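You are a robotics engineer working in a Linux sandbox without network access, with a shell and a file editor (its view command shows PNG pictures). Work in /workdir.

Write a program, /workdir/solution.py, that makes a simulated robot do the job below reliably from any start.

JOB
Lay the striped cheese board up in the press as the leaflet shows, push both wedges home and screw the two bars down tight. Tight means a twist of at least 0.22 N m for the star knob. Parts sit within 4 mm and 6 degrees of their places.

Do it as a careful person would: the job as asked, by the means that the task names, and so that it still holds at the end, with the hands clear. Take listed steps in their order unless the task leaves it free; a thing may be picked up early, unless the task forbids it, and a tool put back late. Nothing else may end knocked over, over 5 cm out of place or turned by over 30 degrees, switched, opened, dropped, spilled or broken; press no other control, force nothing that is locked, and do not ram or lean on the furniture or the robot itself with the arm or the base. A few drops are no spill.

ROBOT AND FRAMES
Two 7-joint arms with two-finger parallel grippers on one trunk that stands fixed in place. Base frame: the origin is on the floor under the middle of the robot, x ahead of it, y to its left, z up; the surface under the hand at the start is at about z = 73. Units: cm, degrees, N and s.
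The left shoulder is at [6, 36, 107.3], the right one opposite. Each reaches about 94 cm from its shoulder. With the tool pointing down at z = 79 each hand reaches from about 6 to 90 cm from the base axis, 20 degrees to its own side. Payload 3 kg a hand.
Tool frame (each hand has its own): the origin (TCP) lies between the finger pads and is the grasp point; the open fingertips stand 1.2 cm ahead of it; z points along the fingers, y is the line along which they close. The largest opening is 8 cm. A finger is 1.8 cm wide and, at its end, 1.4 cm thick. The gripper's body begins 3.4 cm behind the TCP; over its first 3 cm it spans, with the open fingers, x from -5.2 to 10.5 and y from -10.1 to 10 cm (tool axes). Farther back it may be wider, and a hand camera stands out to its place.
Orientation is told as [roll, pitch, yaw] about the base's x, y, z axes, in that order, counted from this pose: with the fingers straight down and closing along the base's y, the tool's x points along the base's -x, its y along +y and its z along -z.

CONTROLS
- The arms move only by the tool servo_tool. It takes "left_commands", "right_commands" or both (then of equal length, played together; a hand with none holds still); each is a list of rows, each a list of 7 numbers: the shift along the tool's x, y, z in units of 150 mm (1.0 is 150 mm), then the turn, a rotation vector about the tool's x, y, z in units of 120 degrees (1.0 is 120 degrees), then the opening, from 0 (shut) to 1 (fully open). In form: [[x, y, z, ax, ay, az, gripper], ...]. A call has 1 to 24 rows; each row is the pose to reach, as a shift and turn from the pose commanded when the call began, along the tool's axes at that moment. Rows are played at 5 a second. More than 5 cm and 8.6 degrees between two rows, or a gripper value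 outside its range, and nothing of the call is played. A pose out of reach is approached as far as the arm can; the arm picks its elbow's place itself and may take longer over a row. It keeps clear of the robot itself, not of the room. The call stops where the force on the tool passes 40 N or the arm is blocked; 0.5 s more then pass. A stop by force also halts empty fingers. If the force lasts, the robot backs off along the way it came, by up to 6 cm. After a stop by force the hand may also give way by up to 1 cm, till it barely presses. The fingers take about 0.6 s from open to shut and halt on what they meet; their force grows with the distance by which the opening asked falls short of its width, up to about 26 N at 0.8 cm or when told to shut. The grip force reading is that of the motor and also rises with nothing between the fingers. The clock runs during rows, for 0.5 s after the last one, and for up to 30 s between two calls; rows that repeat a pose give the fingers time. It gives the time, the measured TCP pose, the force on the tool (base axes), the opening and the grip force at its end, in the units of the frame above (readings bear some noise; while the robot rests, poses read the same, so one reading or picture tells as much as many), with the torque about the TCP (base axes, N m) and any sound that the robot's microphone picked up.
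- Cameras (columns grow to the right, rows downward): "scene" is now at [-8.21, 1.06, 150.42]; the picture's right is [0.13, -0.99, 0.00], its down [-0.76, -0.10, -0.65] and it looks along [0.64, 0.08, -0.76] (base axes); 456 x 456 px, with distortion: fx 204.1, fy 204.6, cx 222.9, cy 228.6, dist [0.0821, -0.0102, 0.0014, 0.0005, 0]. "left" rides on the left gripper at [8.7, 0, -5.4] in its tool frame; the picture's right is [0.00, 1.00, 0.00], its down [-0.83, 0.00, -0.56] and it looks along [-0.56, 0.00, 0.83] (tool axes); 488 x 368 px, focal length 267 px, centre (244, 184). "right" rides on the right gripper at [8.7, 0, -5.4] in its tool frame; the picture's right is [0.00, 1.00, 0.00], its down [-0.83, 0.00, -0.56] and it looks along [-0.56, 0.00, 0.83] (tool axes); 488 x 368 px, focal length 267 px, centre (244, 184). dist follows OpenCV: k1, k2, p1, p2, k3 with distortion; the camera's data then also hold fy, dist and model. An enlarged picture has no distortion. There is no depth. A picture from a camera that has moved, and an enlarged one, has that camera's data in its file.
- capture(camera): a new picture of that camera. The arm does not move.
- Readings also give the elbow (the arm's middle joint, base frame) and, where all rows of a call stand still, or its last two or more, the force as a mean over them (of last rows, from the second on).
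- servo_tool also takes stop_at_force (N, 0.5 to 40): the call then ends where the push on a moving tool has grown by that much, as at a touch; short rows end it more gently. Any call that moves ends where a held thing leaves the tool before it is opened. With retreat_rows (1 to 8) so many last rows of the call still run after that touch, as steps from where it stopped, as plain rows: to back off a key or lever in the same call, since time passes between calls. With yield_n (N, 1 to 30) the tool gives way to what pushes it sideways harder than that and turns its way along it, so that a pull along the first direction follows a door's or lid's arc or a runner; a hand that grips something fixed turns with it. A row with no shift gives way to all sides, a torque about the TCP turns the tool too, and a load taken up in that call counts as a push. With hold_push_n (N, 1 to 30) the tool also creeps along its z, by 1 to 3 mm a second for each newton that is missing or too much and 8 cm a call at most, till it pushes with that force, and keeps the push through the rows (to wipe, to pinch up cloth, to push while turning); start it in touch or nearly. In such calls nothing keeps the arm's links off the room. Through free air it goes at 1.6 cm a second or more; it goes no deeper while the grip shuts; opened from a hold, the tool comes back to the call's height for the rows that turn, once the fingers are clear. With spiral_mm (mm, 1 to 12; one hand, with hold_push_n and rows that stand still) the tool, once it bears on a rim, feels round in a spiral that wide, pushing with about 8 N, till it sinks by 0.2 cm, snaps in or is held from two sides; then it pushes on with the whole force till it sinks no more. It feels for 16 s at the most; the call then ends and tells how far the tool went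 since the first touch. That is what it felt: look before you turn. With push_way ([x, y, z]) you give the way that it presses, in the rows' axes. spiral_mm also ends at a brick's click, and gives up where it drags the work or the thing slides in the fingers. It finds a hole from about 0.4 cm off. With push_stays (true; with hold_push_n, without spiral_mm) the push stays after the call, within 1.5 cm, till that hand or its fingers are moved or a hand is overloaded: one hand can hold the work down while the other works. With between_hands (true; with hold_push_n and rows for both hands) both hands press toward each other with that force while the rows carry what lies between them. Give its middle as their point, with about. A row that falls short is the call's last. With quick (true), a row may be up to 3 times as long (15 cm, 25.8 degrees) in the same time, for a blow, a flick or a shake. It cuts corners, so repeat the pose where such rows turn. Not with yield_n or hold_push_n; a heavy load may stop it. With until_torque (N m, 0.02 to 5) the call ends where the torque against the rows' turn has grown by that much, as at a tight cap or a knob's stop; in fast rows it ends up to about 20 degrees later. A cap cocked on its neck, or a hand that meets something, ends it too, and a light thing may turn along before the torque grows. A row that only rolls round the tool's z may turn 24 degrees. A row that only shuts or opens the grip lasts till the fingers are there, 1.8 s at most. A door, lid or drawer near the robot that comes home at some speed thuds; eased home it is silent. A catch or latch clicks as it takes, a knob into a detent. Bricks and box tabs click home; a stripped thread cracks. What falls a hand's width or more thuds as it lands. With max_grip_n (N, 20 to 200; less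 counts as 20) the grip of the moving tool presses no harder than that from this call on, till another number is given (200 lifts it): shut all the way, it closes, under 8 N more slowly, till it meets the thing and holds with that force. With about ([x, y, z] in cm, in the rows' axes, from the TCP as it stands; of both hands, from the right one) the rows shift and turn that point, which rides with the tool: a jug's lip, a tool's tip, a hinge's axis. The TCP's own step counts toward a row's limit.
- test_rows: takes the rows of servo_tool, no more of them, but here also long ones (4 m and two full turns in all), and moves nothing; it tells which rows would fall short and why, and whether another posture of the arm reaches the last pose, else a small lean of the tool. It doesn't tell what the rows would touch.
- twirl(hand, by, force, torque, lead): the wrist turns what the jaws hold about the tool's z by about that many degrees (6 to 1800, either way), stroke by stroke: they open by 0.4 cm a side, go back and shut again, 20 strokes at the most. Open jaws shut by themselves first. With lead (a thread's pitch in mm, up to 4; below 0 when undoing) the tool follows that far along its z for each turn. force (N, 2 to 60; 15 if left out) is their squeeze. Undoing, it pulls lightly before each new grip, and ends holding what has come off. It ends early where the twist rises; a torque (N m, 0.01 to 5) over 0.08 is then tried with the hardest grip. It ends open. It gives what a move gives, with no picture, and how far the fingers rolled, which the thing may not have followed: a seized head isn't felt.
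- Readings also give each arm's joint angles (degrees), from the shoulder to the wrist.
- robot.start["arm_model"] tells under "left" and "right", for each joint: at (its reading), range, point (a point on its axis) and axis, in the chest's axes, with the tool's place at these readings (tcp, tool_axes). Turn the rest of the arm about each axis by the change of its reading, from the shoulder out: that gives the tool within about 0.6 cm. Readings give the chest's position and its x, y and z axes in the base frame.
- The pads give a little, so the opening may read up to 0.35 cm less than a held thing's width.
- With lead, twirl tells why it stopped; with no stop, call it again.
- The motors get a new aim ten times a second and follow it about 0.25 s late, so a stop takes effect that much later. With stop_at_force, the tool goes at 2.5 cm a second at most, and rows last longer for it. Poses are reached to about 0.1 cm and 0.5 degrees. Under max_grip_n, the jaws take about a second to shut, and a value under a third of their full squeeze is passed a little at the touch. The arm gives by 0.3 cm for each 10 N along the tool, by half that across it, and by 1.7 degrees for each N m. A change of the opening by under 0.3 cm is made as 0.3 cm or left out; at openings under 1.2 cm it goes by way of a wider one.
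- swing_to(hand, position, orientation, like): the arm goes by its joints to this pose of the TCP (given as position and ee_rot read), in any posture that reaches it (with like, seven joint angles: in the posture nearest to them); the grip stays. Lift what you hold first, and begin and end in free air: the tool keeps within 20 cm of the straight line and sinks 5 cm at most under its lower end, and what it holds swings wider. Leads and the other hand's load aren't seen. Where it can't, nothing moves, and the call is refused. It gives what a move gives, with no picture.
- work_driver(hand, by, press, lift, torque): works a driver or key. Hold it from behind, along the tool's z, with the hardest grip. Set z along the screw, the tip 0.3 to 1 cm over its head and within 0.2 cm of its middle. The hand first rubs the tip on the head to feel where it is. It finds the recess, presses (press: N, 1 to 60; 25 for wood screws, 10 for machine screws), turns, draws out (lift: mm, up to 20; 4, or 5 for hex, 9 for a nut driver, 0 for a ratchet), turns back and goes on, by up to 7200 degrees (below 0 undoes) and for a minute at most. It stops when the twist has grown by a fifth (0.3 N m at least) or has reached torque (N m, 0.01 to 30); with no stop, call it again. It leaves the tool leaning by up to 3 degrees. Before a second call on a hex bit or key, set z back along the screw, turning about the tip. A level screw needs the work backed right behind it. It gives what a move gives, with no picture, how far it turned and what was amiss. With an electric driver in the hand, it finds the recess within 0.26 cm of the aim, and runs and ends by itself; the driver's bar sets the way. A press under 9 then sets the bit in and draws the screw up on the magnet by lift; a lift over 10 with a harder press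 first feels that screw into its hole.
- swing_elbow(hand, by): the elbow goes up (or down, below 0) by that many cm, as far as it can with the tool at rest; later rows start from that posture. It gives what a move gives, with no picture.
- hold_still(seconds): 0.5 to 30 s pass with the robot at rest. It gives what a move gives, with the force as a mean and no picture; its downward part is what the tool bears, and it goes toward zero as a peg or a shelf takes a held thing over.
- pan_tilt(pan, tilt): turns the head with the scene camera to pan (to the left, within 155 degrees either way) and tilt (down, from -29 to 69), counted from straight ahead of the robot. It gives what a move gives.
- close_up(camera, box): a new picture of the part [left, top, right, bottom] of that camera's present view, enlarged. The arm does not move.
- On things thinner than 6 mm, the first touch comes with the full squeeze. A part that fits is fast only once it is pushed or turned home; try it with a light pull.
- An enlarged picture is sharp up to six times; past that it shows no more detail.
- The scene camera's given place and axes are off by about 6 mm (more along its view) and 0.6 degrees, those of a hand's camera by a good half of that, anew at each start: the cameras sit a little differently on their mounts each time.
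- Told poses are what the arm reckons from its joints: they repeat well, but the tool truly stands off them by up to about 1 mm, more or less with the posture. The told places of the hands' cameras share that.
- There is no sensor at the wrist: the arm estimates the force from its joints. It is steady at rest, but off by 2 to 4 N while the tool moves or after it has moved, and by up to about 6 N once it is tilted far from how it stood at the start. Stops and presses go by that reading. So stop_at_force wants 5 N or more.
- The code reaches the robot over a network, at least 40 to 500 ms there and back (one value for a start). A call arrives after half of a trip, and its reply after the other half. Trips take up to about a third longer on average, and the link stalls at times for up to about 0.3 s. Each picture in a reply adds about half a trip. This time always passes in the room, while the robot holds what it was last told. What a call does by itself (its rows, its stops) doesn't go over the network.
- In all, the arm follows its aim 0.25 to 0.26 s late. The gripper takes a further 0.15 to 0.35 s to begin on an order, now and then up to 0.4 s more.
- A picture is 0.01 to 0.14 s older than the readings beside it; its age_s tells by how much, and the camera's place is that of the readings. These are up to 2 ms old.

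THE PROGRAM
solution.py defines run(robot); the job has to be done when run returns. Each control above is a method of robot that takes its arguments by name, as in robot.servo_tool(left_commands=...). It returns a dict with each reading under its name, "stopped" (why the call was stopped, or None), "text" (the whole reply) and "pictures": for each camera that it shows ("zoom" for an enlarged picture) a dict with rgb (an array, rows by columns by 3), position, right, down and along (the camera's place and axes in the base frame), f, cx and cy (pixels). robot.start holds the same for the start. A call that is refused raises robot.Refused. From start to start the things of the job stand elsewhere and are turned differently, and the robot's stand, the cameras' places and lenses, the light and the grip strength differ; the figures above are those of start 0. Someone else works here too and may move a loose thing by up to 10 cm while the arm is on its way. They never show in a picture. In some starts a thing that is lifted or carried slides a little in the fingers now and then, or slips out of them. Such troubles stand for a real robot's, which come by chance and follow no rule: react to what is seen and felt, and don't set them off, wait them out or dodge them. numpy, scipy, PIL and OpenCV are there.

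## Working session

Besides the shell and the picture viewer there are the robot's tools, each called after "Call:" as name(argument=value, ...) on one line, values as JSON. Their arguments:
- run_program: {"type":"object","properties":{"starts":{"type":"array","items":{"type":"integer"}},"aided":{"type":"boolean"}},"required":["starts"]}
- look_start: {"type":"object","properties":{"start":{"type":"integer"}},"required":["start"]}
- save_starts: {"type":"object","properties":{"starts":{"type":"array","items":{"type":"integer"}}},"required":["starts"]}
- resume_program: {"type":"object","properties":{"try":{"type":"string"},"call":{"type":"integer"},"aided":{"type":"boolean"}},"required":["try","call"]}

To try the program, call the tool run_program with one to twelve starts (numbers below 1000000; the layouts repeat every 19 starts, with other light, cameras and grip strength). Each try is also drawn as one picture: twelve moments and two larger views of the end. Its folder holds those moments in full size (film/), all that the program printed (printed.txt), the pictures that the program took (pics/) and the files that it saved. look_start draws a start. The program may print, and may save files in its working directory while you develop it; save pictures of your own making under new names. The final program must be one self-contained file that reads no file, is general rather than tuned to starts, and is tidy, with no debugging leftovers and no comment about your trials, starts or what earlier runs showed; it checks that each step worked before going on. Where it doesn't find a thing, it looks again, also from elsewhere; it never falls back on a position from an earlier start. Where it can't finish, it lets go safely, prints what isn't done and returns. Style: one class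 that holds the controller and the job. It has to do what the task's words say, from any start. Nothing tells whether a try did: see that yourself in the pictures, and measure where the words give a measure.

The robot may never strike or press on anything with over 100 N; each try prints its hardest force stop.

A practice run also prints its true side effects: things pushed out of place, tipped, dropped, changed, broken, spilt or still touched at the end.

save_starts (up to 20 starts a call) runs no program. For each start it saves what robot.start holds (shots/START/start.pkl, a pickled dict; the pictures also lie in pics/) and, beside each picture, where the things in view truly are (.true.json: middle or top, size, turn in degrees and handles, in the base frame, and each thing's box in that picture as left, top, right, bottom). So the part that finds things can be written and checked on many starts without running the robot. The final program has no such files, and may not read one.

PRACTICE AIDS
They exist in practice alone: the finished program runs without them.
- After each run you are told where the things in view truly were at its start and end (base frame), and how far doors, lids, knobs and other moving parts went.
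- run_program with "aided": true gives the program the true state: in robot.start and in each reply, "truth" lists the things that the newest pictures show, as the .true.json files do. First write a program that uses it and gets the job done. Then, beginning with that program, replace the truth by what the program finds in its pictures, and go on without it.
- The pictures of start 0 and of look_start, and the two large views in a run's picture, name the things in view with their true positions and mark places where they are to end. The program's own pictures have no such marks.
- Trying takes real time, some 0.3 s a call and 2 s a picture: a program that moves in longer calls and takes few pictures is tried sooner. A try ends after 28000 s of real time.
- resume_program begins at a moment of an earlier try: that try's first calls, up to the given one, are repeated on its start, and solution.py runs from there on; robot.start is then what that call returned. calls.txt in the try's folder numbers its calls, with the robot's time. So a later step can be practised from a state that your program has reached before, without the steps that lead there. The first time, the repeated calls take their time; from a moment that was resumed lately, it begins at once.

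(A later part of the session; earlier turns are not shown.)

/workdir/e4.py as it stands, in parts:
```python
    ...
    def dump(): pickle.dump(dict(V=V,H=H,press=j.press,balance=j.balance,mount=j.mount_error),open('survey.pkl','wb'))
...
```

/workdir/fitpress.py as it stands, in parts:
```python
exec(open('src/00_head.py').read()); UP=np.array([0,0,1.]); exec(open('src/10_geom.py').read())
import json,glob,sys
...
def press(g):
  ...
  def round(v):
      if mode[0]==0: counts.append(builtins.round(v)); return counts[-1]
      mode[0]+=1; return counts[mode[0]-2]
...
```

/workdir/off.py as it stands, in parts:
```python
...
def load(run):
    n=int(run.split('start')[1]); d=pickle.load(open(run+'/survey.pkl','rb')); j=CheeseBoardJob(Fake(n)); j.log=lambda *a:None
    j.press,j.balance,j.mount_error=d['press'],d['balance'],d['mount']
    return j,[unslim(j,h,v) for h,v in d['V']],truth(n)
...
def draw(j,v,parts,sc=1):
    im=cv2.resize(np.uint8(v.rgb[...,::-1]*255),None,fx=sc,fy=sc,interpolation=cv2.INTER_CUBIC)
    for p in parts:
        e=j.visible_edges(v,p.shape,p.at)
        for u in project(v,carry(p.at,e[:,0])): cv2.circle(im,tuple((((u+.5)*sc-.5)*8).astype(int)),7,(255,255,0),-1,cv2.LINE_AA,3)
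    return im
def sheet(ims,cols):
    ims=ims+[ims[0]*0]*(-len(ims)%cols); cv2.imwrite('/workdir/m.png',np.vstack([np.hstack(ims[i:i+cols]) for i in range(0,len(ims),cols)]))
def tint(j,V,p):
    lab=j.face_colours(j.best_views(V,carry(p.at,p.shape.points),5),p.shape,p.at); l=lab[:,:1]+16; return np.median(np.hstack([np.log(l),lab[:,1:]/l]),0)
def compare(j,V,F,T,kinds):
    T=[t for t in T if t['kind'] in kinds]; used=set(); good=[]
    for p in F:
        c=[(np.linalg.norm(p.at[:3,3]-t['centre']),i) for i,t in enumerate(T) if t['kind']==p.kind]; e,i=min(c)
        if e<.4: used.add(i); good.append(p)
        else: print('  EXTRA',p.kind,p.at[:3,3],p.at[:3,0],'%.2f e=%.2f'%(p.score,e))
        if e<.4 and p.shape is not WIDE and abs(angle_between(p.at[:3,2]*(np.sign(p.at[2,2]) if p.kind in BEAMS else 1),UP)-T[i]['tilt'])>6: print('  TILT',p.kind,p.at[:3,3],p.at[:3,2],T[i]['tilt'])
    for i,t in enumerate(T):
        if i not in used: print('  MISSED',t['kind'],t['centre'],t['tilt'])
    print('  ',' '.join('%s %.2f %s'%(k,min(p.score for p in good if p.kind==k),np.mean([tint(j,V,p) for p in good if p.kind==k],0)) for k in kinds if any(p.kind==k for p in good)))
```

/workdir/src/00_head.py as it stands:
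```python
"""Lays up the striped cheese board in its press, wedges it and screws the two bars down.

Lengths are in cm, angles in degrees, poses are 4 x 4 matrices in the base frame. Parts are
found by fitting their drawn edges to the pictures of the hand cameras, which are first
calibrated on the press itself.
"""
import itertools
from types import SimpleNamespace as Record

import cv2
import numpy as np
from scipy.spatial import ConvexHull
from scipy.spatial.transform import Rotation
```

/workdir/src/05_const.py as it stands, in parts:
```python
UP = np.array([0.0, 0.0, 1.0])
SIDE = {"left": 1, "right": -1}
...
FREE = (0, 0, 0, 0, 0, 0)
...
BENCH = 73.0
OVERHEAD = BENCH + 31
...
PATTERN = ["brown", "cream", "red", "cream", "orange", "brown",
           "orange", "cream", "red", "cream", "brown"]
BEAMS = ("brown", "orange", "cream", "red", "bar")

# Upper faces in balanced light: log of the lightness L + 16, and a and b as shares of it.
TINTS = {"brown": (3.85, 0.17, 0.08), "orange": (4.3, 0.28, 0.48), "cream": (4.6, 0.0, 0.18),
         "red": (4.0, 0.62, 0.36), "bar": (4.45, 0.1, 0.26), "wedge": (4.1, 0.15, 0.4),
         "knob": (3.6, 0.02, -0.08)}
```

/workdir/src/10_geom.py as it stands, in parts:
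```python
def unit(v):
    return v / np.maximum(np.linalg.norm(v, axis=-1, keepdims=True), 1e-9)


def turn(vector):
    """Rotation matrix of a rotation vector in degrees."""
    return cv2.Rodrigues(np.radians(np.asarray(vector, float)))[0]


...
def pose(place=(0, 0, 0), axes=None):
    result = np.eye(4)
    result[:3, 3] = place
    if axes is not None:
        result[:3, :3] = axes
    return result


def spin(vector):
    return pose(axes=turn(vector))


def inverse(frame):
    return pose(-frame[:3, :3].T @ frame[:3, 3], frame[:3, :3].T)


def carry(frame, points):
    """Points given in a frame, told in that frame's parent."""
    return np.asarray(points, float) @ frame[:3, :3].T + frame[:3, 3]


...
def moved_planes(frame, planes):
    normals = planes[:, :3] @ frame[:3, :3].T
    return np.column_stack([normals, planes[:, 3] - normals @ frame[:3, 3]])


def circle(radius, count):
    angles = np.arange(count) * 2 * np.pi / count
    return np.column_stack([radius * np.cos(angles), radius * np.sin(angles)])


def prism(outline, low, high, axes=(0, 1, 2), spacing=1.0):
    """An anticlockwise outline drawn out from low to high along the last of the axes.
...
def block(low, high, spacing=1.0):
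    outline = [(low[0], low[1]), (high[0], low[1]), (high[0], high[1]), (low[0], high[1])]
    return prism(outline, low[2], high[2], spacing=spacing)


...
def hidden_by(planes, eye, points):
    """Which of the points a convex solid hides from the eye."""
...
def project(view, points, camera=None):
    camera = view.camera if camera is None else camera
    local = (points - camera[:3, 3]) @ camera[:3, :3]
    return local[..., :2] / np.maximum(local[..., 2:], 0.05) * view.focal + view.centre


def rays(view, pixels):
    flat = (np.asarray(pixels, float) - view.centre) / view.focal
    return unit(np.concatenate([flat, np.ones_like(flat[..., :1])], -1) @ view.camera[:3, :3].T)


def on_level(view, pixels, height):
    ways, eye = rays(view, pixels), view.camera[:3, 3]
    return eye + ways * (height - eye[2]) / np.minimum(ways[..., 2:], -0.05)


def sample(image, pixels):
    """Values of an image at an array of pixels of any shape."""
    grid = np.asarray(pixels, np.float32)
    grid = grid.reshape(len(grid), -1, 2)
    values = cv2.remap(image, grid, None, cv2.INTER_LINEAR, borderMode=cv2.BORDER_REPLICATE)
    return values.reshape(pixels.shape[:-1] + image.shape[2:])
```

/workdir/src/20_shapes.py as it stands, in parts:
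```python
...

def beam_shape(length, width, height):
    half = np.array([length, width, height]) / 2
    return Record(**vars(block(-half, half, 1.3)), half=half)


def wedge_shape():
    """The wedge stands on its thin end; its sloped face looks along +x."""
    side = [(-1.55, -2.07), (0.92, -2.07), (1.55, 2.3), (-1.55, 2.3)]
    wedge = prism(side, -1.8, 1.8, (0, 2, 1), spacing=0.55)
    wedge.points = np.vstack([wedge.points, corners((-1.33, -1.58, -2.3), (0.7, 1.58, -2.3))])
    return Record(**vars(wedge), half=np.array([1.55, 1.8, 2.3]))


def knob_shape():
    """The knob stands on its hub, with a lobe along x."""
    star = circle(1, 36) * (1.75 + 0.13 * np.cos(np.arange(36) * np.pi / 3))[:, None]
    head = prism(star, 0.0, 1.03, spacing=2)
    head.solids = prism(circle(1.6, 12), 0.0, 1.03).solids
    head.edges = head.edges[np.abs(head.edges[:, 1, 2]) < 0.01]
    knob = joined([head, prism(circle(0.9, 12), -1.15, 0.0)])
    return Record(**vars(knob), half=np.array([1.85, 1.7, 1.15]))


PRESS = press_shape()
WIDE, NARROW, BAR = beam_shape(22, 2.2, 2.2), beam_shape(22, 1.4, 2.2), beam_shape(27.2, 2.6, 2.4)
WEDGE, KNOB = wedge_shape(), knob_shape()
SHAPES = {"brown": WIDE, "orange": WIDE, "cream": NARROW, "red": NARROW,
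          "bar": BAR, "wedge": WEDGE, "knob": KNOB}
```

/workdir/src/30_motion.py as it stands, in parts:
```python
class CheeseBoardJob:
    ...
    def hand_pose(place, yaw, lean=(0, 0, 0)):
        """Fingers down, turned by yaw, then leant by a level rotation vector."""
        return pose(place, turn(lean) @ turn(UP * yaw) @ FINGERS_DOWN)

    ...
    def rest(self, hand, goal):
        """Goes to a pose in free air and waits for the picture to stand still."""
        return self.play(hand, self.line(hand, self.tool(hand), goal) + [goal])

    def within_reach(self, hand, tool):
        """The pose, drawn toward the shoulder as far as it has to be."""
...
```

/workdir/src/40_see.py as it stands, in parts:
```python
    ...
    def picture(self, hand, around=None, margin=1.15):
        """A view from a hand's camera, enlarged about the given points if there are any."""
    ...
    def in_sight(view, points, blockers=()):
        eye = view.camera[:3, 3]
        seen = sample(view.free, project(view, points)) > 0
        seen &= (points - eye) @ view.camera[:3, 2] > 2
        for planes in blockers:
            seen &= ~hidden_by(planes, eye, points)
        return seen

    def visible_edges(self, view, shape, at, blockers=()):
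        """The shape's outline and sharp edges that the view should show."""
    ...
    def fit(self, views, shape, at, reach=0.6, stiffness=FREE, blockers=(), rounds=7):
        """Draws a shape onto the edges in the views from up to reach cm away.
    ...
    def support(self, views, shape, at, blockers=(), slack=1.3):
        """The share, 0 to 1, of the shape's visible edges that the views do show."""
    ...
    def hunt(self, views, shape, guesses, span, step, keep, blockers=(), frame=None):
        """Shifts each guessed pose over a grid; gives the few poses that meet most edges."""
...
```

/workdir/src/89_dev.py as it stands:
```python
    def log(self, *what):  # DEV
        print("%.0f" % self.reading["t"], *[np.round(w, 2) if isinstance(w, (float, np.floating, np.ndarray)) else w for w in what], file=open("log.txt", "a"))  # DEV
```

View /workdir/m.png

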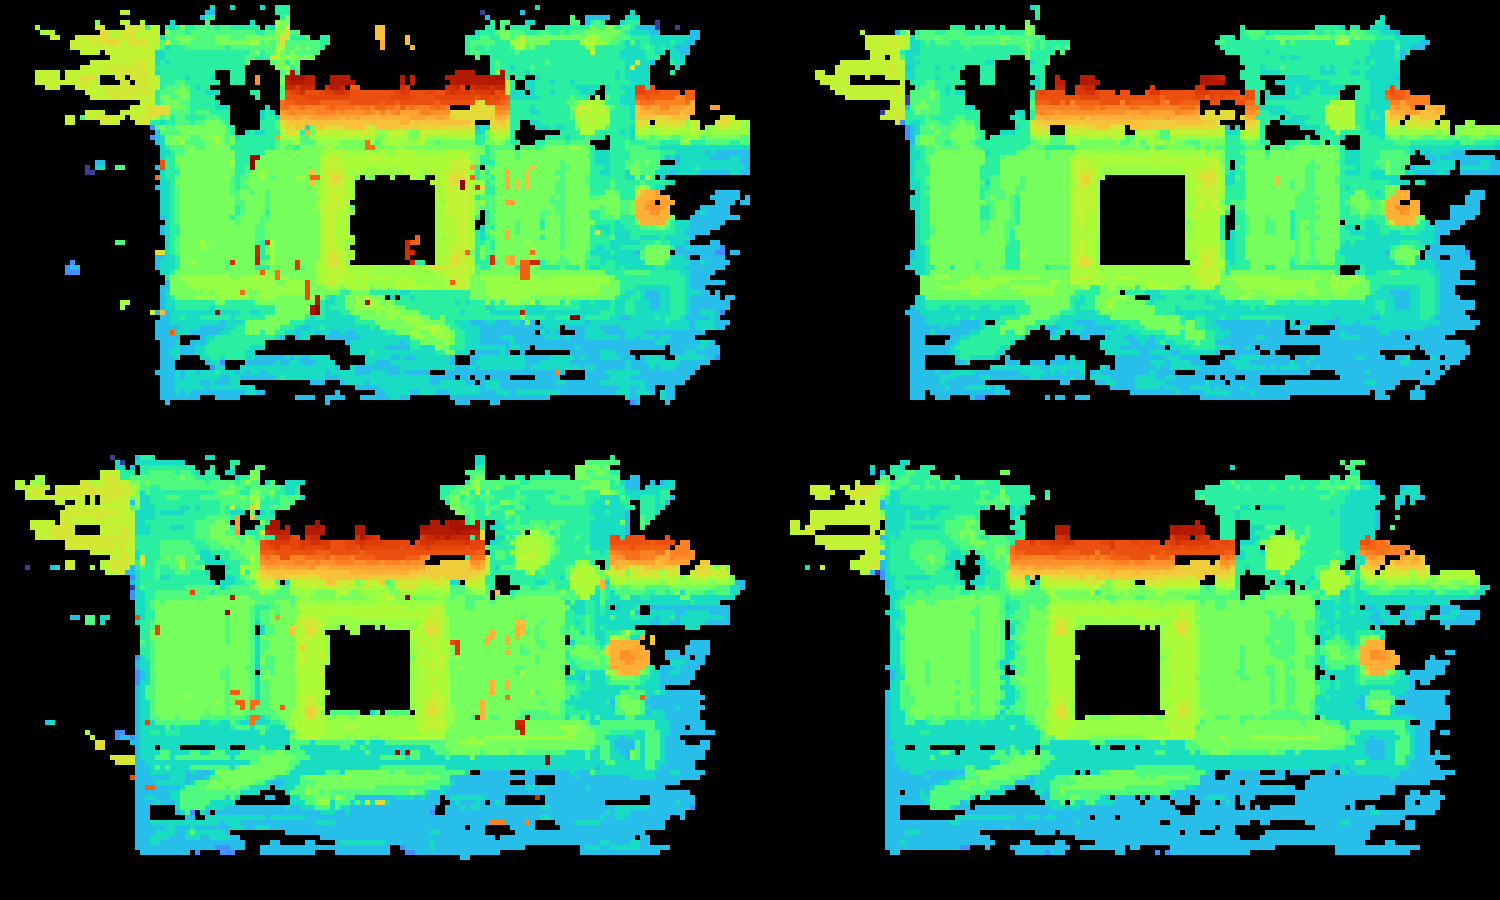

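```bash
cd /workdir && cp src/50_survey.py old_50_survey.txt && python3 - <<'EOF'
s=open('src/05_const.py').read()
i=s.index('TINTS = {')
s=s[:i]+'''TINTS = {"brown": (3.9, 0.14, 0.13), "orange": (4.28, 0.25, 0.46), "cream": (4.63, 0.0, 0.11),
         "red": (4.07, 0.58, 0.36), "bar": (4.45, 0.06, 0.23), "wedge": (4.1, 0.13, 0.36),
         "knob": (3.6, 0.0, -0.03)}
'''
s=s.replace('BEAMS = (','COUNTS = Counter(PATTERN, wedge=2, bar=2, knob=4)\nBEAMS = (')
open('src/05_const.py','w').write(s)
s=open('src/00_head.py').read()
s=s.replace('import itertools\n','import itertools\nfrom collections import Counter\n').replace('import ConvexHull','import ConvexHull, cKDTree')
open('src/00_head.py','w').write(s)
EOF
cat > src/48_relief.py <<'EOF'

    # ---------------------------------------------------------------- the relief of the bench

    def overfly(self, hand, shift=0):
        """Overlapping pictures of this hand's half of the bench, taken along a zigzag."""
        views = []
        for row, (ahead, pitch) in enumerate(((12, 0), (-4, 6), (-22, 14))):
            for stop, aside in enumerate(range(4, 50, 7)[::-1 if row % 2 else 1]):
                place = self.press[:2, 3] + (ahead + 2.5 * (-1) ** stop - shift * row,
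                                             (aside + shift) * SIDE[hand])
                tool = self.hand_pose((*place, OVERHEAD), 0, (0, pitch, 0))
                self.rest(hand, self.within_reach(hand, tool))
                views.append(self.picture(hand))
        return views

    @staticmethod
    def texture(view):
        """The fine detail of a view at half size, with the same contrast everywhere."""
        small = cv2.resize(view.lab, None, fx=0.5, fy=0.5, interpolation=cv2.INTER_AREA)
        fine = small - cv2.GaussianBlur(small, (0, 0), 2.5)
        fine /= np.sqrt(cv2.blur(np.sum(fine ** 2, 2), (5, 5)) + 0.7 ** 2)[..., None]
        return fine * cv2.erode(view.free, np.ones((9, 9)))[::2, ::2, None]

    def sweep_heights(self, view, others):
        """For every other pixel, the height at which the other views agree with it, or NaN."""
        own, *textures = (self.texture(v) for v in [view] + others)
        marks = np.float32([(60, 10), (180, 10), (180, 90), (60, 90)])
        eye = view.camera[2, 3]
        levels = eye - 1 / np.linspace(1 / (eye - BENCH + 3), 1 / 8, 110)
        likeness = []
        for level in levels:
            points = on_level(view, 2 * marks + 0.5, level)
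            warped = sum(cv2.warpPerspective(texture, cv2.getPerspectiveTransform(
                np.float32(project(other, points) - 0.5) / 2, marks), own.shape[1::-1])
                for other, texture in zip(others, textures))
            likeness.append(cv2.blur(cv2.transform(warped * own, np.ones((1, 3))), (7, 7)))
        best, peak = np.argmax(likeness, 0), np.max(likeness, 0)
        rival = np.max([layer * (np.abs(best - k) > 3) for k, layer in enumerate(likeness)], 0)
        return np.where((peak > 1.1) & (rival < 0.7 * peak) & (best > 0), levels[best], np.nan)

    def relief(self, views):
        """Points on the edges of things, where several views agree, and on all surfaces seen."""
        edges, surfaces = [], []
        for view in views:
            near = sorted(views, key=lambda v: np.linalg.norm(v.camera[:3, 3] - view.camera[:3, 3]))
            view.heights = self.sweep_heights(view, near[1:4])
            slope = np.sqrt(sum(np.sum(cv2.Sobel(view.lab, -1, *way) ** 2, 2)
                                for way in ((1, 0), (0, 1))))
            sharp = (slope > 0.6 * cv2.dilate(slope, np.ones((19, 19))))[::2, ::2]
            rows, columns = np.nonzero(np.isfinite(view.heights))
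            pixels = 2 * np.column_stack([columns, rows])
            points = on_level(view, pixels, view.heights[rows, columns, None])
            steep = rays(view, pixels)[:, 2] < -0.25
            edges.append(thinned(points[steep & sharp[rows, columns]], 0.4))
            surfaces.append(thinned(points[steep], 1.0))
        points = thinned(np.vstack(edges), 0.4)
        votes = sum(cKDTree(seen).query(points, distance_upper_bound=0.5)[0] < 1 for seen in edges)
        return points[votes >= 3], thinned(np.vstack(surfaces), 1.0)
EOF
cat >> src/10_geom.py <<'EOF'


def thinned(points, cell):
    """One of the points from each cell of a grid."""
    cells = np.round(points / cell).astype(np.int64) @ (1 << 40, 1 << 20, 1)
    return points[np.unique(cells, return_index=True)[1]]
EOF
cat > t5.py <<'EOF'
from off import *
ims=[]
for run in sys.argv[1:]:
    j,V,T=load(run); t=time.time(); E,S=j.relief(V); print(time.time()-t,len(E),len(S)); pickle.dump((E,S,[v.heights.astype(np.float32) for v in V]),open(run+'/relief.pkl','wb'))
    ims.append(topview(E))
sheet(ims,2)
EOF
cat >> off.py <<'EOF'
def topview(P,k=3,sc=2):
    Q=P[(P[:,0]>20.5)&(P[:,0]<110)&(abs(P[:,1])<74)]; Q=Q[np.argsort(Q[:,2])]
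    H=np.zeros((90*k,150*k),np.uint8); H[((110-Q[:,0])*k).astype(int),((75-Q[:,1])*k).astype(int)]=np.clip(np.sqrt(np.maximum(Q[:,2]-72.5,.1)/25)*255,1,255)
    im=cv2.applyColorMap(H,cv2.COLORMAP_TURBO); im[H==0]=0; return cv2.resize(im,None,fx=sc,fy=sc,interpolation=0)
def load2(run):
    j,V,T=load(run); E,S,H=pickle.load(open(run+'/relief.pkl','rb'))
    for v,h in zip(V,H): v.heights=h
    return j,V,T,E,S
EOF
(python3 t5.py runs/014_start19 runs/014_start28 >/dev/null; )& python3 t5.py runs/014_start21 runs/014_start32 runs/014_start33 runs/014_start34
```

```text
22.773391246795654 22073 20750
20.918816566467285 22580 20357
18.762993097305298 19904 21266
16.436258792877197 24839 20947
```

View /workdir/m.png

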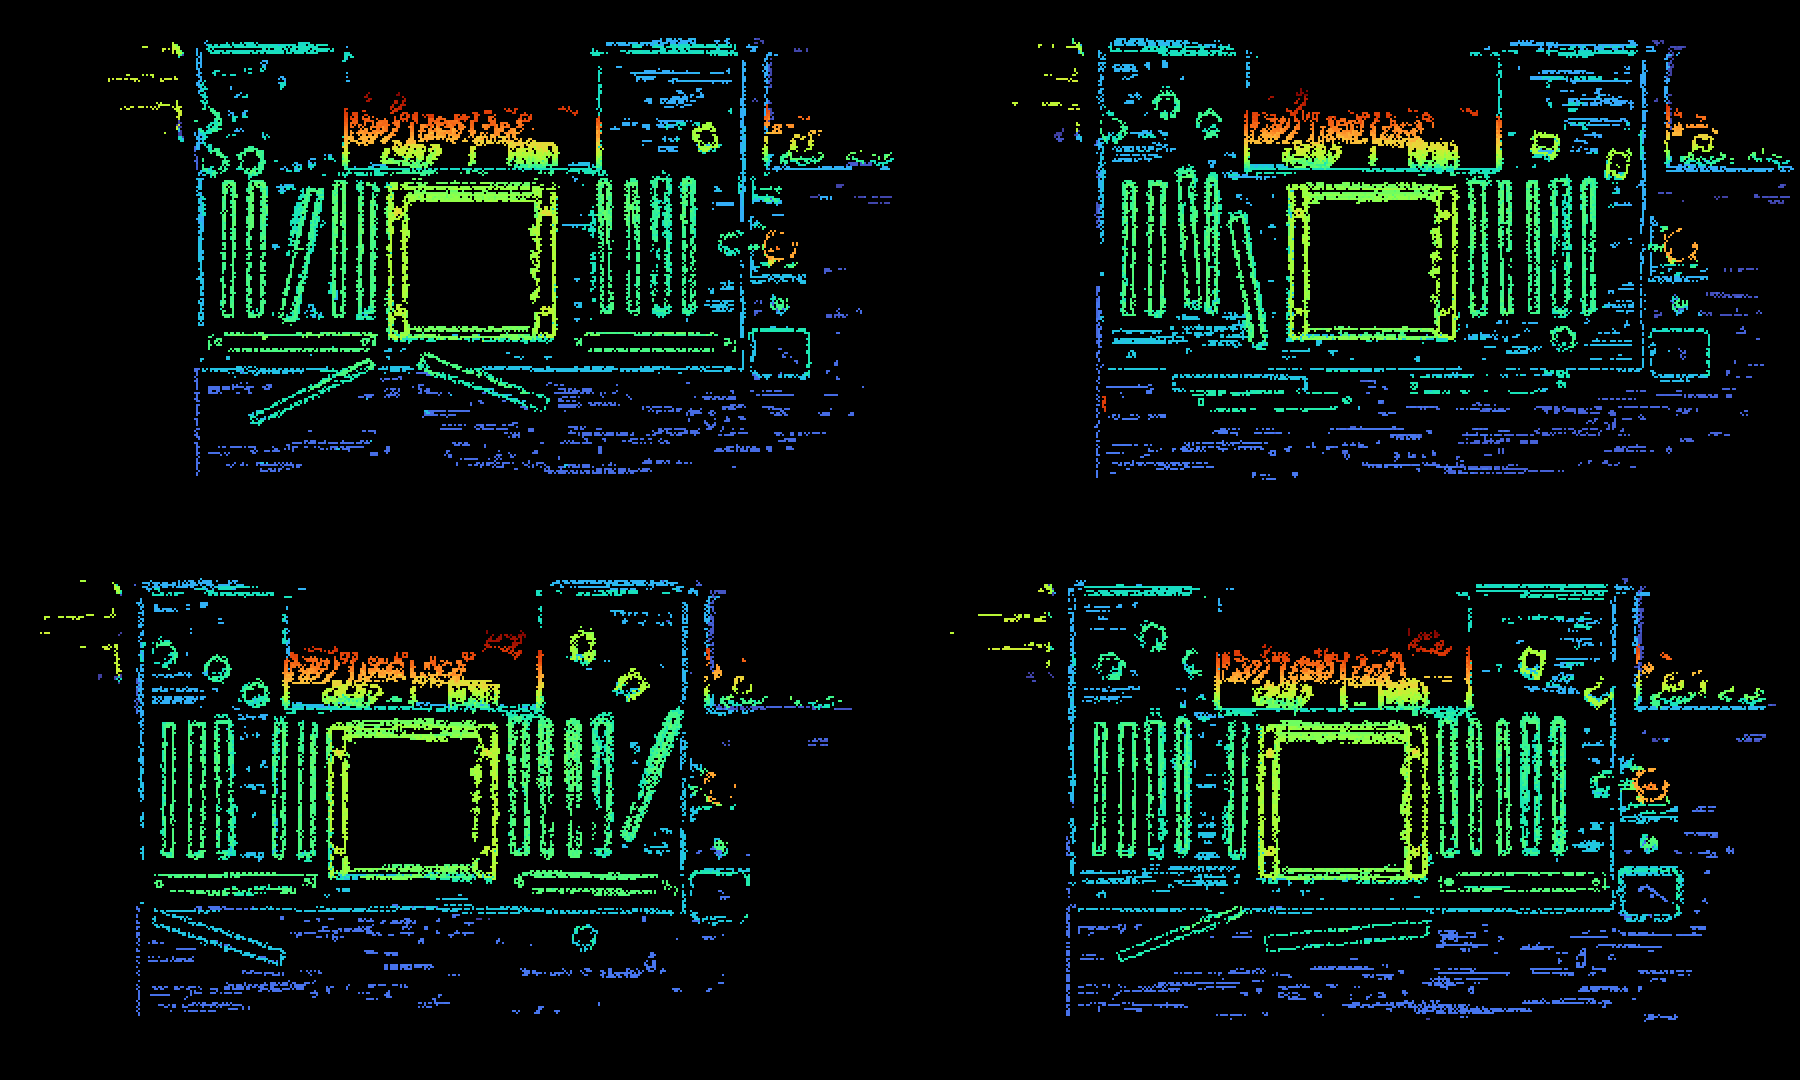

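```bash
cd /workdir && python3 - <<'EOF'
s=open('src/20_shapes.py').read()
s=s.replace('''def beam_shape(length, width, height):
    half = np.array([length, width, height]) / 2
    return Record(**vars(block(-half, half, 1.3)), half=half)
''','''def beam_shape(length, width, height, holes=()):
    """A strip or bar lies along x; the edges at its two ends tell it from other long things."""
    half = np.array([length, width, height]) / 2
    beam = block(-half, half, 1.3)
    for x in holes:
        rim = prism(circle(0.47, 10)[::-1] + (x, 0), -half[2], half[2]).edges
        beam.edges = np.vstack([beam.edges, rim[np.abs(rim[:, 1, 2]) < 0.01]])
    crosswise = beam.edges[np.abs(beam.edges[:, 1, 0]) < 0.3]
    ends = [Record(solids=beam.solids, edges=crosswise[crosswise[:, 0, 0] * way > 0])
            for way in (-1, 1)]
    return Record(**vars(beam), half=half, ends=ends)
''')
s=s.replace('''WIDE, NARROW, BAR = beam_shape(22, 2.2, 2.2), beam_shape(22, 1.4, 2.2), beam_shape(27.2, 2.6, 2.4)
''','''WIDE, NARROW = beam_shape(22, 2.2, 2.2), beam_shape(22, 1.4, 2.2)
BAR = beam_shape(27.2, 2.6, 2.4, holes=(-12.27, 12.27))
''')
s=s.replace('half=np.array([1.55, 1.8, 2.3]))','half=np.array([1.55, 1.8, 2.3]), ends=[])').replace('half=np.array([1.85, 1.7, 1.15]))','half=np.array([1.85, 1.7, 1.15]), ends=[])')
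s+='''QUARTER_TURNS = Rotation.create_group("O").as_matrix().round()
'''
open('src/20_shapes.py','w').write(s)
EOF
cat > src/50_survey.py <<'EOF'

    # ---------------------------------------------------------------- finding the parts

    def solids(self, parts=()):
        """The convex pieces of the press and of some parts, which may hide other things."""
        things = [(PRESS, self.press)] + [(part.shape, part.at) for part in parts]
        return [moved_planes(at, planes) for shape, at in things
                for planes in shape.solids[:4] + shape.solids[12:]]

    def blockers(self, views, points, parts):
        """Those solids that stand between any of the views and the points."""
        return [planes for planes in self.solids(parts)
                if any(hidden_by(planes, view.camera[:3, 3], points).any() for view in views)]

    def best_views(self, views, points, count):
        """The views that show the points best."""
        merits = [self.in_sight(view, points).mean()
                  / np.linalg.norm(view.camera[:3, 3] - points.mean(0)) for view in views]
        return [views[k] for k in np.argsort(merits)[::-1][:count] if merits[k] > 0]

    @staticmethod
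    def outside(part, points):
        """How far points lie outside the box of a part."""
        return (np.abs(carry(inverse(part.at), points)) - part.shape.half).max(-1)

    def unexplained(self, points, parts, margin):
        """Which of the points belong neither to the press nor to one of the parts."""
        local = carry(inverse(self.press), points)
        gaps = [(local @ planes[:, :3].T + planes[:, 3]).max(1) for planes in PRESS.solids]
        return np.min(gaps + [self.outside(part, points) for part in parts], 0) > margin

    def colour_fit(self, views, kind, at, blockers=()):
        """How well, 0 to 1, the face that looks up has the colour of that kind of part."""
        axis = np.abs(at[2, :3]).argmax()
        spots = np.array(list(itertools.product(
            np.linspace(-0.8, 0.8, 9) if kind in BEAMS else (-0.5, 0, 0.5), *[(-0.4, 0.4)] * 2)))
        spots[:, axis] = 1.04 * np.sign(at[2, axis])
        points = carry(at, spots * SHAPES[kind].half)
        lab = np.vstack([sample(view.lab, project(view, points))[
            self.in_sight(view, points, blockers)] for view in views])
        lightness = lab[:, :1] + 16
        tint = np.hstack([np.log(lightness), lab[:, 1:] / lightness]) - TINTS[kind]
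        self.last_tint = np.median(tint, 0) + TINTS[kind] if len(tint) else None  # DEV
        spread = 0.07 + 0.2 * np.linalg.norm(TINTS[kind][1:])
        likeness = 1 / (1 + np.sum((tint / (0.5, spread, spread)) ** 2, 1) ** 2)
        return likeness.sum() / (len(likeness) + 0.1)

    def judged(self, views, kind, at, blockers=()):
        """A part's record, with a score from its edges, its ends and its colour."""
        shape = SHAPES[kind]
        score = self.support(views, shape, at, blockers)
        if shape.ends:
            seen = [self.support(views, end, at, blockers) for end in shape.ends
                    if sum(len(self.visible_edges(v, end, at, blockers)) for v in views) > 6]
            score = 0.6 * score + 0.4 * min(seen, default=0.3)
        score *= 0.4 + 0.6 * self.colour_fit(views, kind, at, blockers)
        if carry(at, shape.points)[:, 2].min() < BENCH - 0.5:
            score = 0
        return Record(kind=kind, shape=shape, at=at, score=score, failures=0)

    def polished(self, views, finds, blockers, keep, reach=0.5):
        """The best of some rough finds, after the likelier ones have been drawn onto the edges."""
        fits = [self.judged(views, p.kind, self.fit(views, p.shape, p.at, reach, FREE, blockers),
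                            blockers) for p in sorted(finds, key=lambda p: -p.score)[:keep]]
        return max(fits, key=lambda part: part.score, default=None)

    @staticmethod
    def lines_in(view):
        """Straight edges of a view, in space, that are long enough to belong to a strip or bar."""
        for channel in (2.5 * view.lab[..., 0], 3 * view.lab[..., 1] + 2 * view.lab[..., 2] + 20):
            found = cv2.createLineSegmentDetector().detect(np.uint8(np.clip(channel, 0, 255)))[0]
            for ends in [] if found is None else found.reshape(-1, 2, 2):
                if np.linalg.norm(ends[1] - ends[0]) < 25:
                    continue
                pixels = np.linspace(*ends, 20)
                points = on_level(view, pixels, sample(view.heights, pixels / 2)[:, None])
                points = points[np.isfinite(points[:, 2])]
                if len(points) >= 8:
                    a, b = (np.median(half, 0) for half in np.array_split(points, 2))
                    if 2.5 < np.linalg.norm(b - a) < 15 and abs(unit(b - a)[2]) < 0.4:
                        yield np.array([1.5 * a - 0.5 * b, 1.5 * b - 0.5 * a])

    def beam_along(self, ends, views, kinds, known):
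        """The strip or bar that best explains a line in space as one of its upper edges."""
        along = unit(ends[1] - ends[0])
        across = unit(np.cross(UP, along))
        frame = pose(ends.mean(0), np.column_stack([along, across, np.cross(along, across)]))
        spine = carry(frame, [(x, 0, 0) for x in range(-12, 13, 4)])
        views = self.best_views(views, spine, 7)[::2]
        blockers = self.blockers(views, spine - 2 * UP, known)
        finds = []
        for side, kind in itertools.product((-1, 1), kinds if views else ()):
            shape = SHAPES[kind]
            guesses = [frame @ spin((roll, 0, 0)) @ pose(
                np.abs(turn((quarter, 0, 0)) @ shape.half) * (0, side, -1), turn((quarter, 0, 0)))
                for roll in (0, -25, 25) for quarter in ((0,) if shape is WIDE else (0, 90))]
            if self.colour_fit(views, kind, guesses[0], blockers) > 0.2:
                slide = max(shape.half[0] - np.linalg.norm(ends[1] - ends[0]) / 2, 0) + 1.5
                finds += [self.judged(views, kind, at, blockers) for at in self.hunt(
                    views, shape, guesses, (slide, 0.25, 0.25), 0.25, 2, blockers, frame)]
        return self.polished(views, [p for p in finds if p.score > 0.15], blockers, 3)

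    def find_beams(self, views, kinds, known):
        """All strips and bars of those kinds that the views show, besides the known parts."""
        found, tried = [], np.zeros((0, 2, 3))
        lines = [ends for view in views[::2] for ends in self.lines_in(view)
                 if BENCH + 1 < ends[:, 2].mean() < self.press[2, 3] + 8]
        for ends in sorted(lines, key=lambda ends: -np.linalg.norm(ends[1] - ends[0])):
            sure = known + [part for part in found if part.score > 0.6]
            points = np.linspace(*ends, 5)[1:-1]
            if (not self.unexplained(points, sure, 0.5).any()
                    or np.sum(off_lines(points, tried).max(0) < 0.4) >= 2):
                continue
            tried = np.vstack([tried, ends[None]])
            part = self.beam_along(ends, views, kinds, sure)
            if part and part.score > LEAST_SCORE:
                found.append(part)
        return self.without_doubles(found, known)

    @staticmethod
    def ways_to_lie(kind, upright):
        """Orientations to try for a wedge or knob: those on its foot, or all the others."""
        if kind == "wedge":
            tilts = [(0, 0)] if upright else itertools.product(range(0, 91, 30), range(0, 180, 30))
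            return [turn(UP * yaw) @ turn((roll, 0, 0)) @ turn((0, pitch, 0))
                    for roll, pitch in tilts for yaw in range(0, 360, 15 if upright else 20)]
        return [turn(UP * yaw) @ turn((roll, 0, 0)) @ turn(UP * lobe) for lobe in (0, 20, 40)
                for roll in ((0,) if upright else (30, 55, 90, 150, 180))
                for yaw in (range(0, 360, 20) if roll % 180 else (0,))]

    def lumps(self, points):
        """Middles of the small heaps that some points form."""
        tree, middles = cKDTree(points), thinned(points, 1.5)
        for _ in range(4):
            heaps = tree.query_ball_point(middles, 2.9)
            middles = np.array([(points[h].min(0) + points[h].max(0)) / 2 for h in heaps if h])
        kept = []
        for middle in sorted(middles, key=lambda m: -len(tree.query_ball_point(m, 2.6))):
            if all(np.linalg.norm(middle - other) > 1.8 for other in kept):
                kept.append(middle)
        return kept

    def find_small(self, views, kind, points, known, upright):
        """Wedges or knobs at the lumps that are left in the relief."""
        found, shape = [], SHAPES[kind]
        points = points[(points[:, 2] > BENCH + 1.7) & (points[:, 2] < self.press[2, 3] + 8)]
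        for middle in self.lumps(points[self.unexplained(points, known, 0.7)]):
            middle = middle - UP * 0.6 * shape.half[2]
            near = self.best_views(views, middle + shape.points, 7)[::2]
            if not near or max(self.colour_fit(near, kind, pose(middle + (*shift, 0)))
                               for shift in circle(0.8, 5)) < 0.35:
                continue
            blockers = self.blockers(near, middle + shape.points, known)
            guesses = [pose(middle, axes) for axes in self.ways_to_lie(kind, upright)]
            finds = [self.judged(near, kind, at, blockers)
                     for at in self.hunt(near, shape, guesses, (1.6, 1.6, 0.8), 0.4, 4, blockers)]
            found.append(self.polished(near, finds, blockers, 3))
        return self.without_doubles([p for p in found if p.score > LEAST_SCORE], known)

    def without_doubles(self, found, known):
        """The finds, best first, less those that claim the space of the press or a better one."""
        kept = []
        for part in sorted(found, key=lambda part: -part.score):
            spine = np.linspace(-0.7, 0.7, 9)[:, None] * (part.shape.half[0], 0, 0)
            if self.unexplained(carry(part.at, spine), known + kept, 0.15).all():
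                kept.append(part)
        return kept
EOF
cat >> src/10_geom.py <<'EOF'


def off_lines(points, lines):
    """Distance of each point from each line, given by its two ends."""
    ways, offsets = lines[:, 1] - lines[:, 0], points[:, None] - lines[:, 0]
    shares = np.clip(np.sum(offsets * ways, 2) / np.sum(ways * ways, 1), 0, 1)
    return np.linalg.norm(offsets - shares[..., None] * ways, axis=2)
EOF
echo "LEAST_SCORE = 0.36" >> src/05_const.py
python3 - <<'EOF'
s=open('/workdir/off.py').read()
i=s.index('def tint'); k=s.index('def compare')
s=s[:i]+'''def tint(j,V,p):
    j.colour_fit(j.best_views(V,carry(p.at,p.shape.points),5),p.kind,p.at); return j.last_tint
'''+s[k:]
open('/workdir/off.py','w').write(s)
EOF
cat > t2.py <<'EOF'
from off import *
for run in sys.argv[1:]:
    j,V,T,E,S=load2(run); t=time.time(); F=j.find_beams(V,BEAMS,[]); print(run,len(F),'%.0fs'%(time.time()-t)); compare(j,V,F,T,BEAMS)
    F=[p for k in BEAMS for p in [q for q in F if q.kind==k][:COUNTS[k]]]; pickle.dump([(p.kind,p.at) for p in F],open(run+'/beams.pkl','wb'))
EOF
cat > par.sh <<'EOF'
#!/bin/bash
# par.sh script runs... : two at a time
s=$1; shift; printf '%s\n' "$@" | xargs -P2 -I{} sh -c "python3 $s {} > {}/out.txt 2>&1"; for r in "$@"; do cat $r/out.txt; done
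EOF
chmod +x par.sh; ./par.sh t2.py runs/014*
```

```text
runs/014_start19 14 53s
  TILT cream [45.52 40.12 75.09] [-0.3  -0.    0.96] 11
  EXTRA bar [77.01  6.31 77.48] [ 0.01  1.   -0.02] 0.50 e=38.39
   brown 0.61 [3.91 0.13 0.13] orange 0.71 [4.27 0.23 0.43] cream 0.62 [ 4.61 -0.01  0.09] red 0.68 [4.09 0.56 0.36] bar 0.64 [4.5  0.04 0.19]
runs/014_start21 15 48s
  TILT bar [ 52.98 -33.74  75.14] [ 1.   -0.   -0.05] 0
  EXTRA bar [77.03 -3.65 77.56] [ 0.01  1.   -0.  ] 0.53 e=38.38
  EXTRA bar [100.72 -34.28  74.29] [0.   1.   0.01] 0.41 e=47.73
   brown 0.58 [3.86 0.13 0.14] orange 0.71 [4.25 0.23 0.42] cream 0.63 [ 4.58 -0.    0.12] red 0.67 [4.02 0.56 0.36] bar 0.71 [4.45 0.05 0.22]
runs/014_start28 11 47s
  TILT cream [46.42 35.96 74.31] [-0.2  -0.03  0.98] 0
  EXTRA cream [ 68.54 -16.07  74.94] [ 1.   -0.04  0.01] 0.42 e=0.46
  EXTRA cream [ 69.38 -20.83  75.29] [ 1.   -0.04 -0.01] 0.40 e=0.62
  MISSED cream [68.8, -20.6, 75.3] 0
  MISSED cream [68.8, -16.0, 75.3] 0
  MISSED red [63.1, -31.2, 75.3] 0
  MISSED bar [43.2, -15.7, 74.7] 31
   brown 0.38 [3.96 0.14 0.16] orange 0.52 [4.3  0.25 0.46] cream 0.73 [ 4.64 -0.01  0.11] red 0.77 [4.06 0.58 0.38] bar 0.82 [4.41 0.07 0.25]
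runs/014_start32 15 51s
  TILT bar [ 46.1  -22.98  74.17] [-0.11 -0.    0.99] 0
  EXTRA cream [82.61 -1.72 75.01] [ 0.02 -1.   -0.08] 0.37 e=27.93
  EXTRA cream [87.89  2.09 82.36] [0. 1. 0.] 0.37 e=34.68
   brown 0.63 [3.98 0.15 0.18] orange 0.75 [4.3  0.25 0.47] cream 0.64 [ 4.63 -0.01  0.11] red 0.64 [4.13 0.59 0.4 ] bar 0.73 [4.54 0.04 0.22]
runs/014_start33 13 32s
  TILT bar [53.27 36.2  75.65] [-0.92 -0.01 -0.4 ] 0
  TILT bar [ 52.89 -23.88  75.46] [ 1.   -0.02 -0.02] 0
   brown 0.57 [3.77 0.12 0.14] orange 0.65 [4.14 0.27 0.45] cream 0.48 [ 4.52 -0.    0.13] red 0.51 [3.93 0.61 0.39] bar 0.60 [4.39 0.06 0.23]
runs/014_start34 16 40s
  EXTRA bar [76.95  1.14 77.49] [ 0.    1.   -0.01] 0.48 e=33.11
  EXTRA cream [82.96 11.26 73.94] [ 0.01 -1.   -0.01] 0.37 e=33.82
  EXTRA cream [81.96  5.91 76.28] [ 0.01 -1.   -0.01] 0.36 e=29.97
   brown 0.58 [3.89 0.15 0.19] orange 0.76 [4.24 0.25 0.48] cream 0.63 [ 4.58 -0.01  0.1 ] red 0.75 [4.05 0.58 0.41] bar 0.62 [4.51 0.03 0.22]
```

```bash
cd /workdir && grep -h calibrated runs/014*/log.txt; cat > t3.py <<'EOF'
from off import *
run=sys.argv[1]; j,V,T,E,S=load2(run)
P=[Record(kind=k,shape=SHAPES[k],at=a) for k,a in pickle.load(open(run+'/beams.pkl','rb'))]+[Record(shape=PRESS,at=j.press)]
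sheet([draw(j,V[int(i)],P,2) for i in sys.argv[2:]],2)
EOF
python3 t3.py runs/014_start28 32 38
```

```text
36 calibrated left [66.31  6.2  76.94] -0.26 [ 0.39  0.08 -0.1 ] [ 0.08 -0.16  0.47] 0.75
112 calibrated right [66.21  6.36 77.  ] -0.32 [-0.02 -0.09 -0.31] [ 0.15 -0.19  0.09] 0.78
34 calibrated left [66.33 -3.7  77.05] 0.2 [-0.04 -0.01  0.06] [ 0.31  0.05 -0.14] 0.74
105 calibrated right [66.29 -3.63 76.96] -0.36 [-0.04  0.2   0.22] [ 0.25 -0.38  0.07] 0.79
35 calibrated left [66.33  6.14 76.95] -0.16 [ 0.16 -0.12 -0.01] [ 0.43 -0.16  0.15] 0.79
112 calibrated right [66.25  6.35 76.83] -3.14 [ 0.87  0.29 -0.45] [ 0.15 -1.67  2.8 ] 0.65
34 calibrated left [66.33 -3.72 76.92] -0.38 [-0.01  0.11 -0.55] [ 0.2  -0.15  0.11] 0.8
106 calibrated right [66.26 -3.74 76.96] -0.23 [0.2  0.27 0.82] [ 0.32 -0.15  0.02] 0.78
31 calibrated left [66.25  6.23 76.96] 0.5 [ 0.13  0.16 -0.06] [-0.12 -0.19 -0.6 ] 0.76
93 calibrated right [66.17  6.24 77.06] -1.18 [ 0.69  0.24 -0.55] [-0.16 -0.61  0.75] 0.71
32 calibrated left [66.28  1.16 76.92] -0.2 [ 0.14 -0.24 -0.27] [-0.19 -0.06  0.3 ] 0.8
101 calibrated right [66.33  1.24 76.94] 0.03 [ 0.18 -0.48 -0.66] [-0.09  0.38  0.06] 0.74
```

View /workdir/m.png

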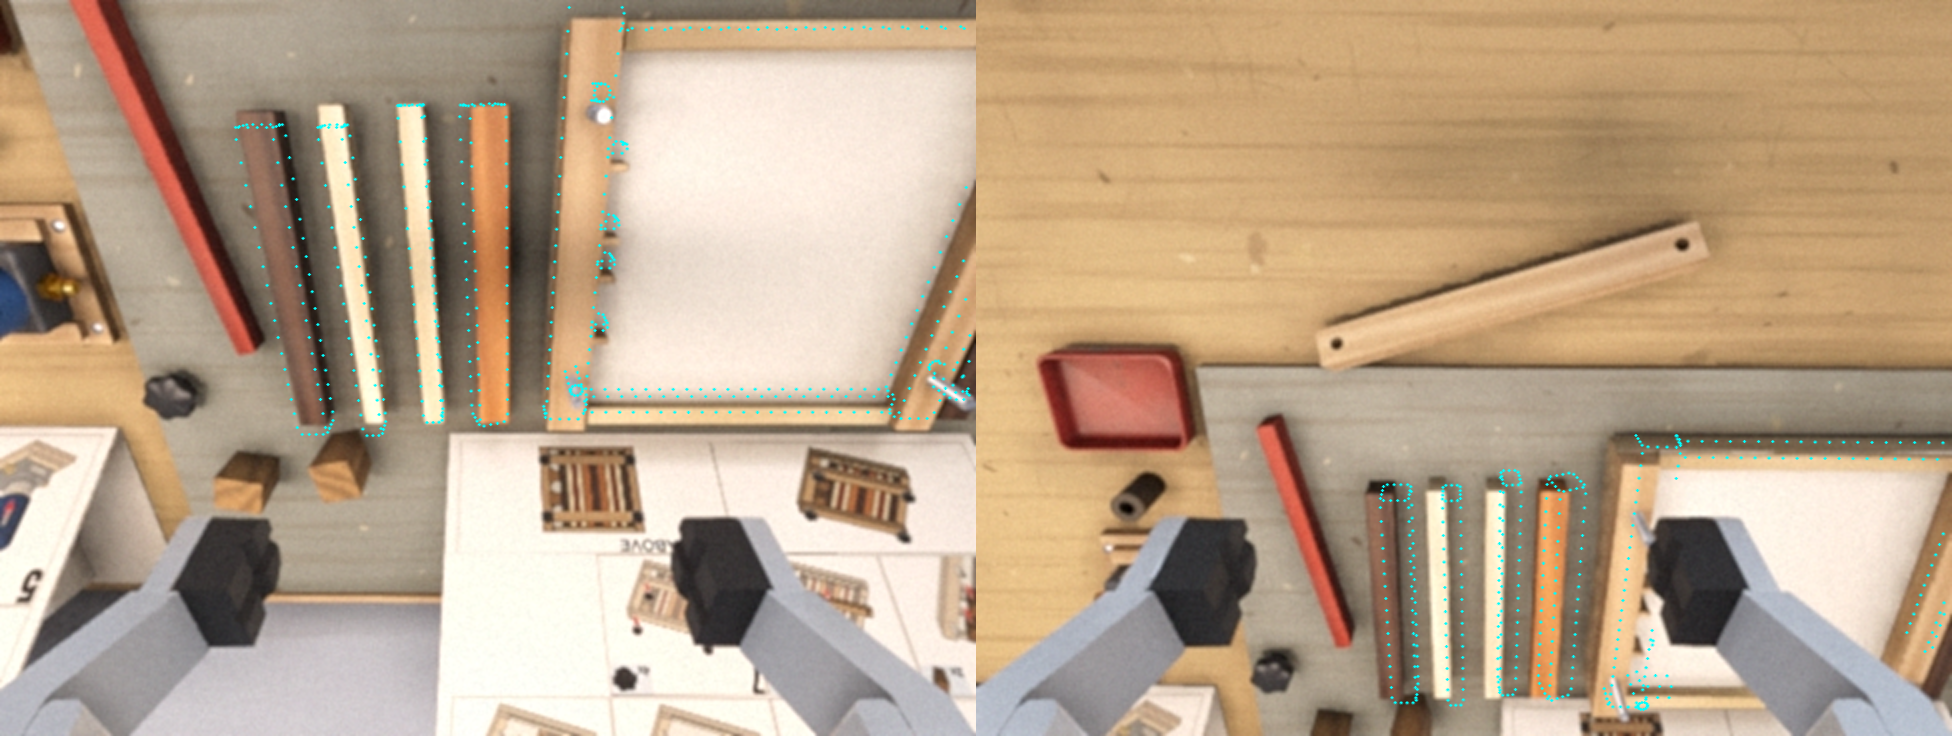

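```bash
cd /workdir && ls runs/014_start28/pics | head -14 | tr '\n' ' '; ls runs/014_start28/pics | wc -l; cat runs/014_start28/pics/$(ls runs/014_start28/pics | grep left.json | sed -n 4p) | tr -d ' \n'
```

```text
000_left.json 000_left.png 000_right.json 000_right.png 000_scene.json 000_scene.png 001_left.json 001_left.png 002_right.json 002_right.png 006_scene.json 006_scene.png 007_scene.json 007_scene.png 148
{"position":[75.08,16.14,106.1],"right":[0.7079,-0.7064,0.0049],"down":[-0.5861,-0.5834,0.5622],"along":[-0.3942,-0.4009,-0.827],"f":267.0,"cx":244.0,"cy":184.0,"age_s":0.02}
```

```bash
cd /workdir && ls runs/014_start28/pics | grep png | sed 's/.png//' | tr '\n' ' '; echo;  ls runs/012_start1/pics | grep png | sed 's/.png//' | tr '\n' ' '
```

```text
000_left 000_right 000_scene 001_left 002_right 006_scene 007_scene 008_zoom 012_left 014_left 017_left 019_left 022_left 024_left 027_left 029_left 032_left 034_left 036_left 039_left 041_left 043_left 046_left 048_left 050_left 053_left 055_left 057_left 060_left 062_left 064_left 067_left 069_left 071_left 074_left 076_left 078_left 084_right 086_right 089_right 091_right 094_right 096_right 099_right 101_right 104_right 106_right 108_right 110_right 113_right 115_right 117_right 120_right 122_right 124_right 126_right 129_right 131_right 133_right 135_right 138_right 140_right 142_right 144_right 147_right 149_right 159_left 161_left 166_left 170_left 183_left 185_left 191_left 194_left 
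000_left 000_right 000_scene 001_left 002_right 005_scene 006_zoom 010_left 012_left 015_left 017_left 019_left 022_left 024_left 026_left 029_left 031_left 033_left 036_left 038_left 040_left 043_left 045_left 047_left 052_right 054_right 057_right 059_right 061_right 064_right 066_right 068_right 071_right 073_right 075_right 078_right 080_right 082_right 085_right 087_right 089_right 
```

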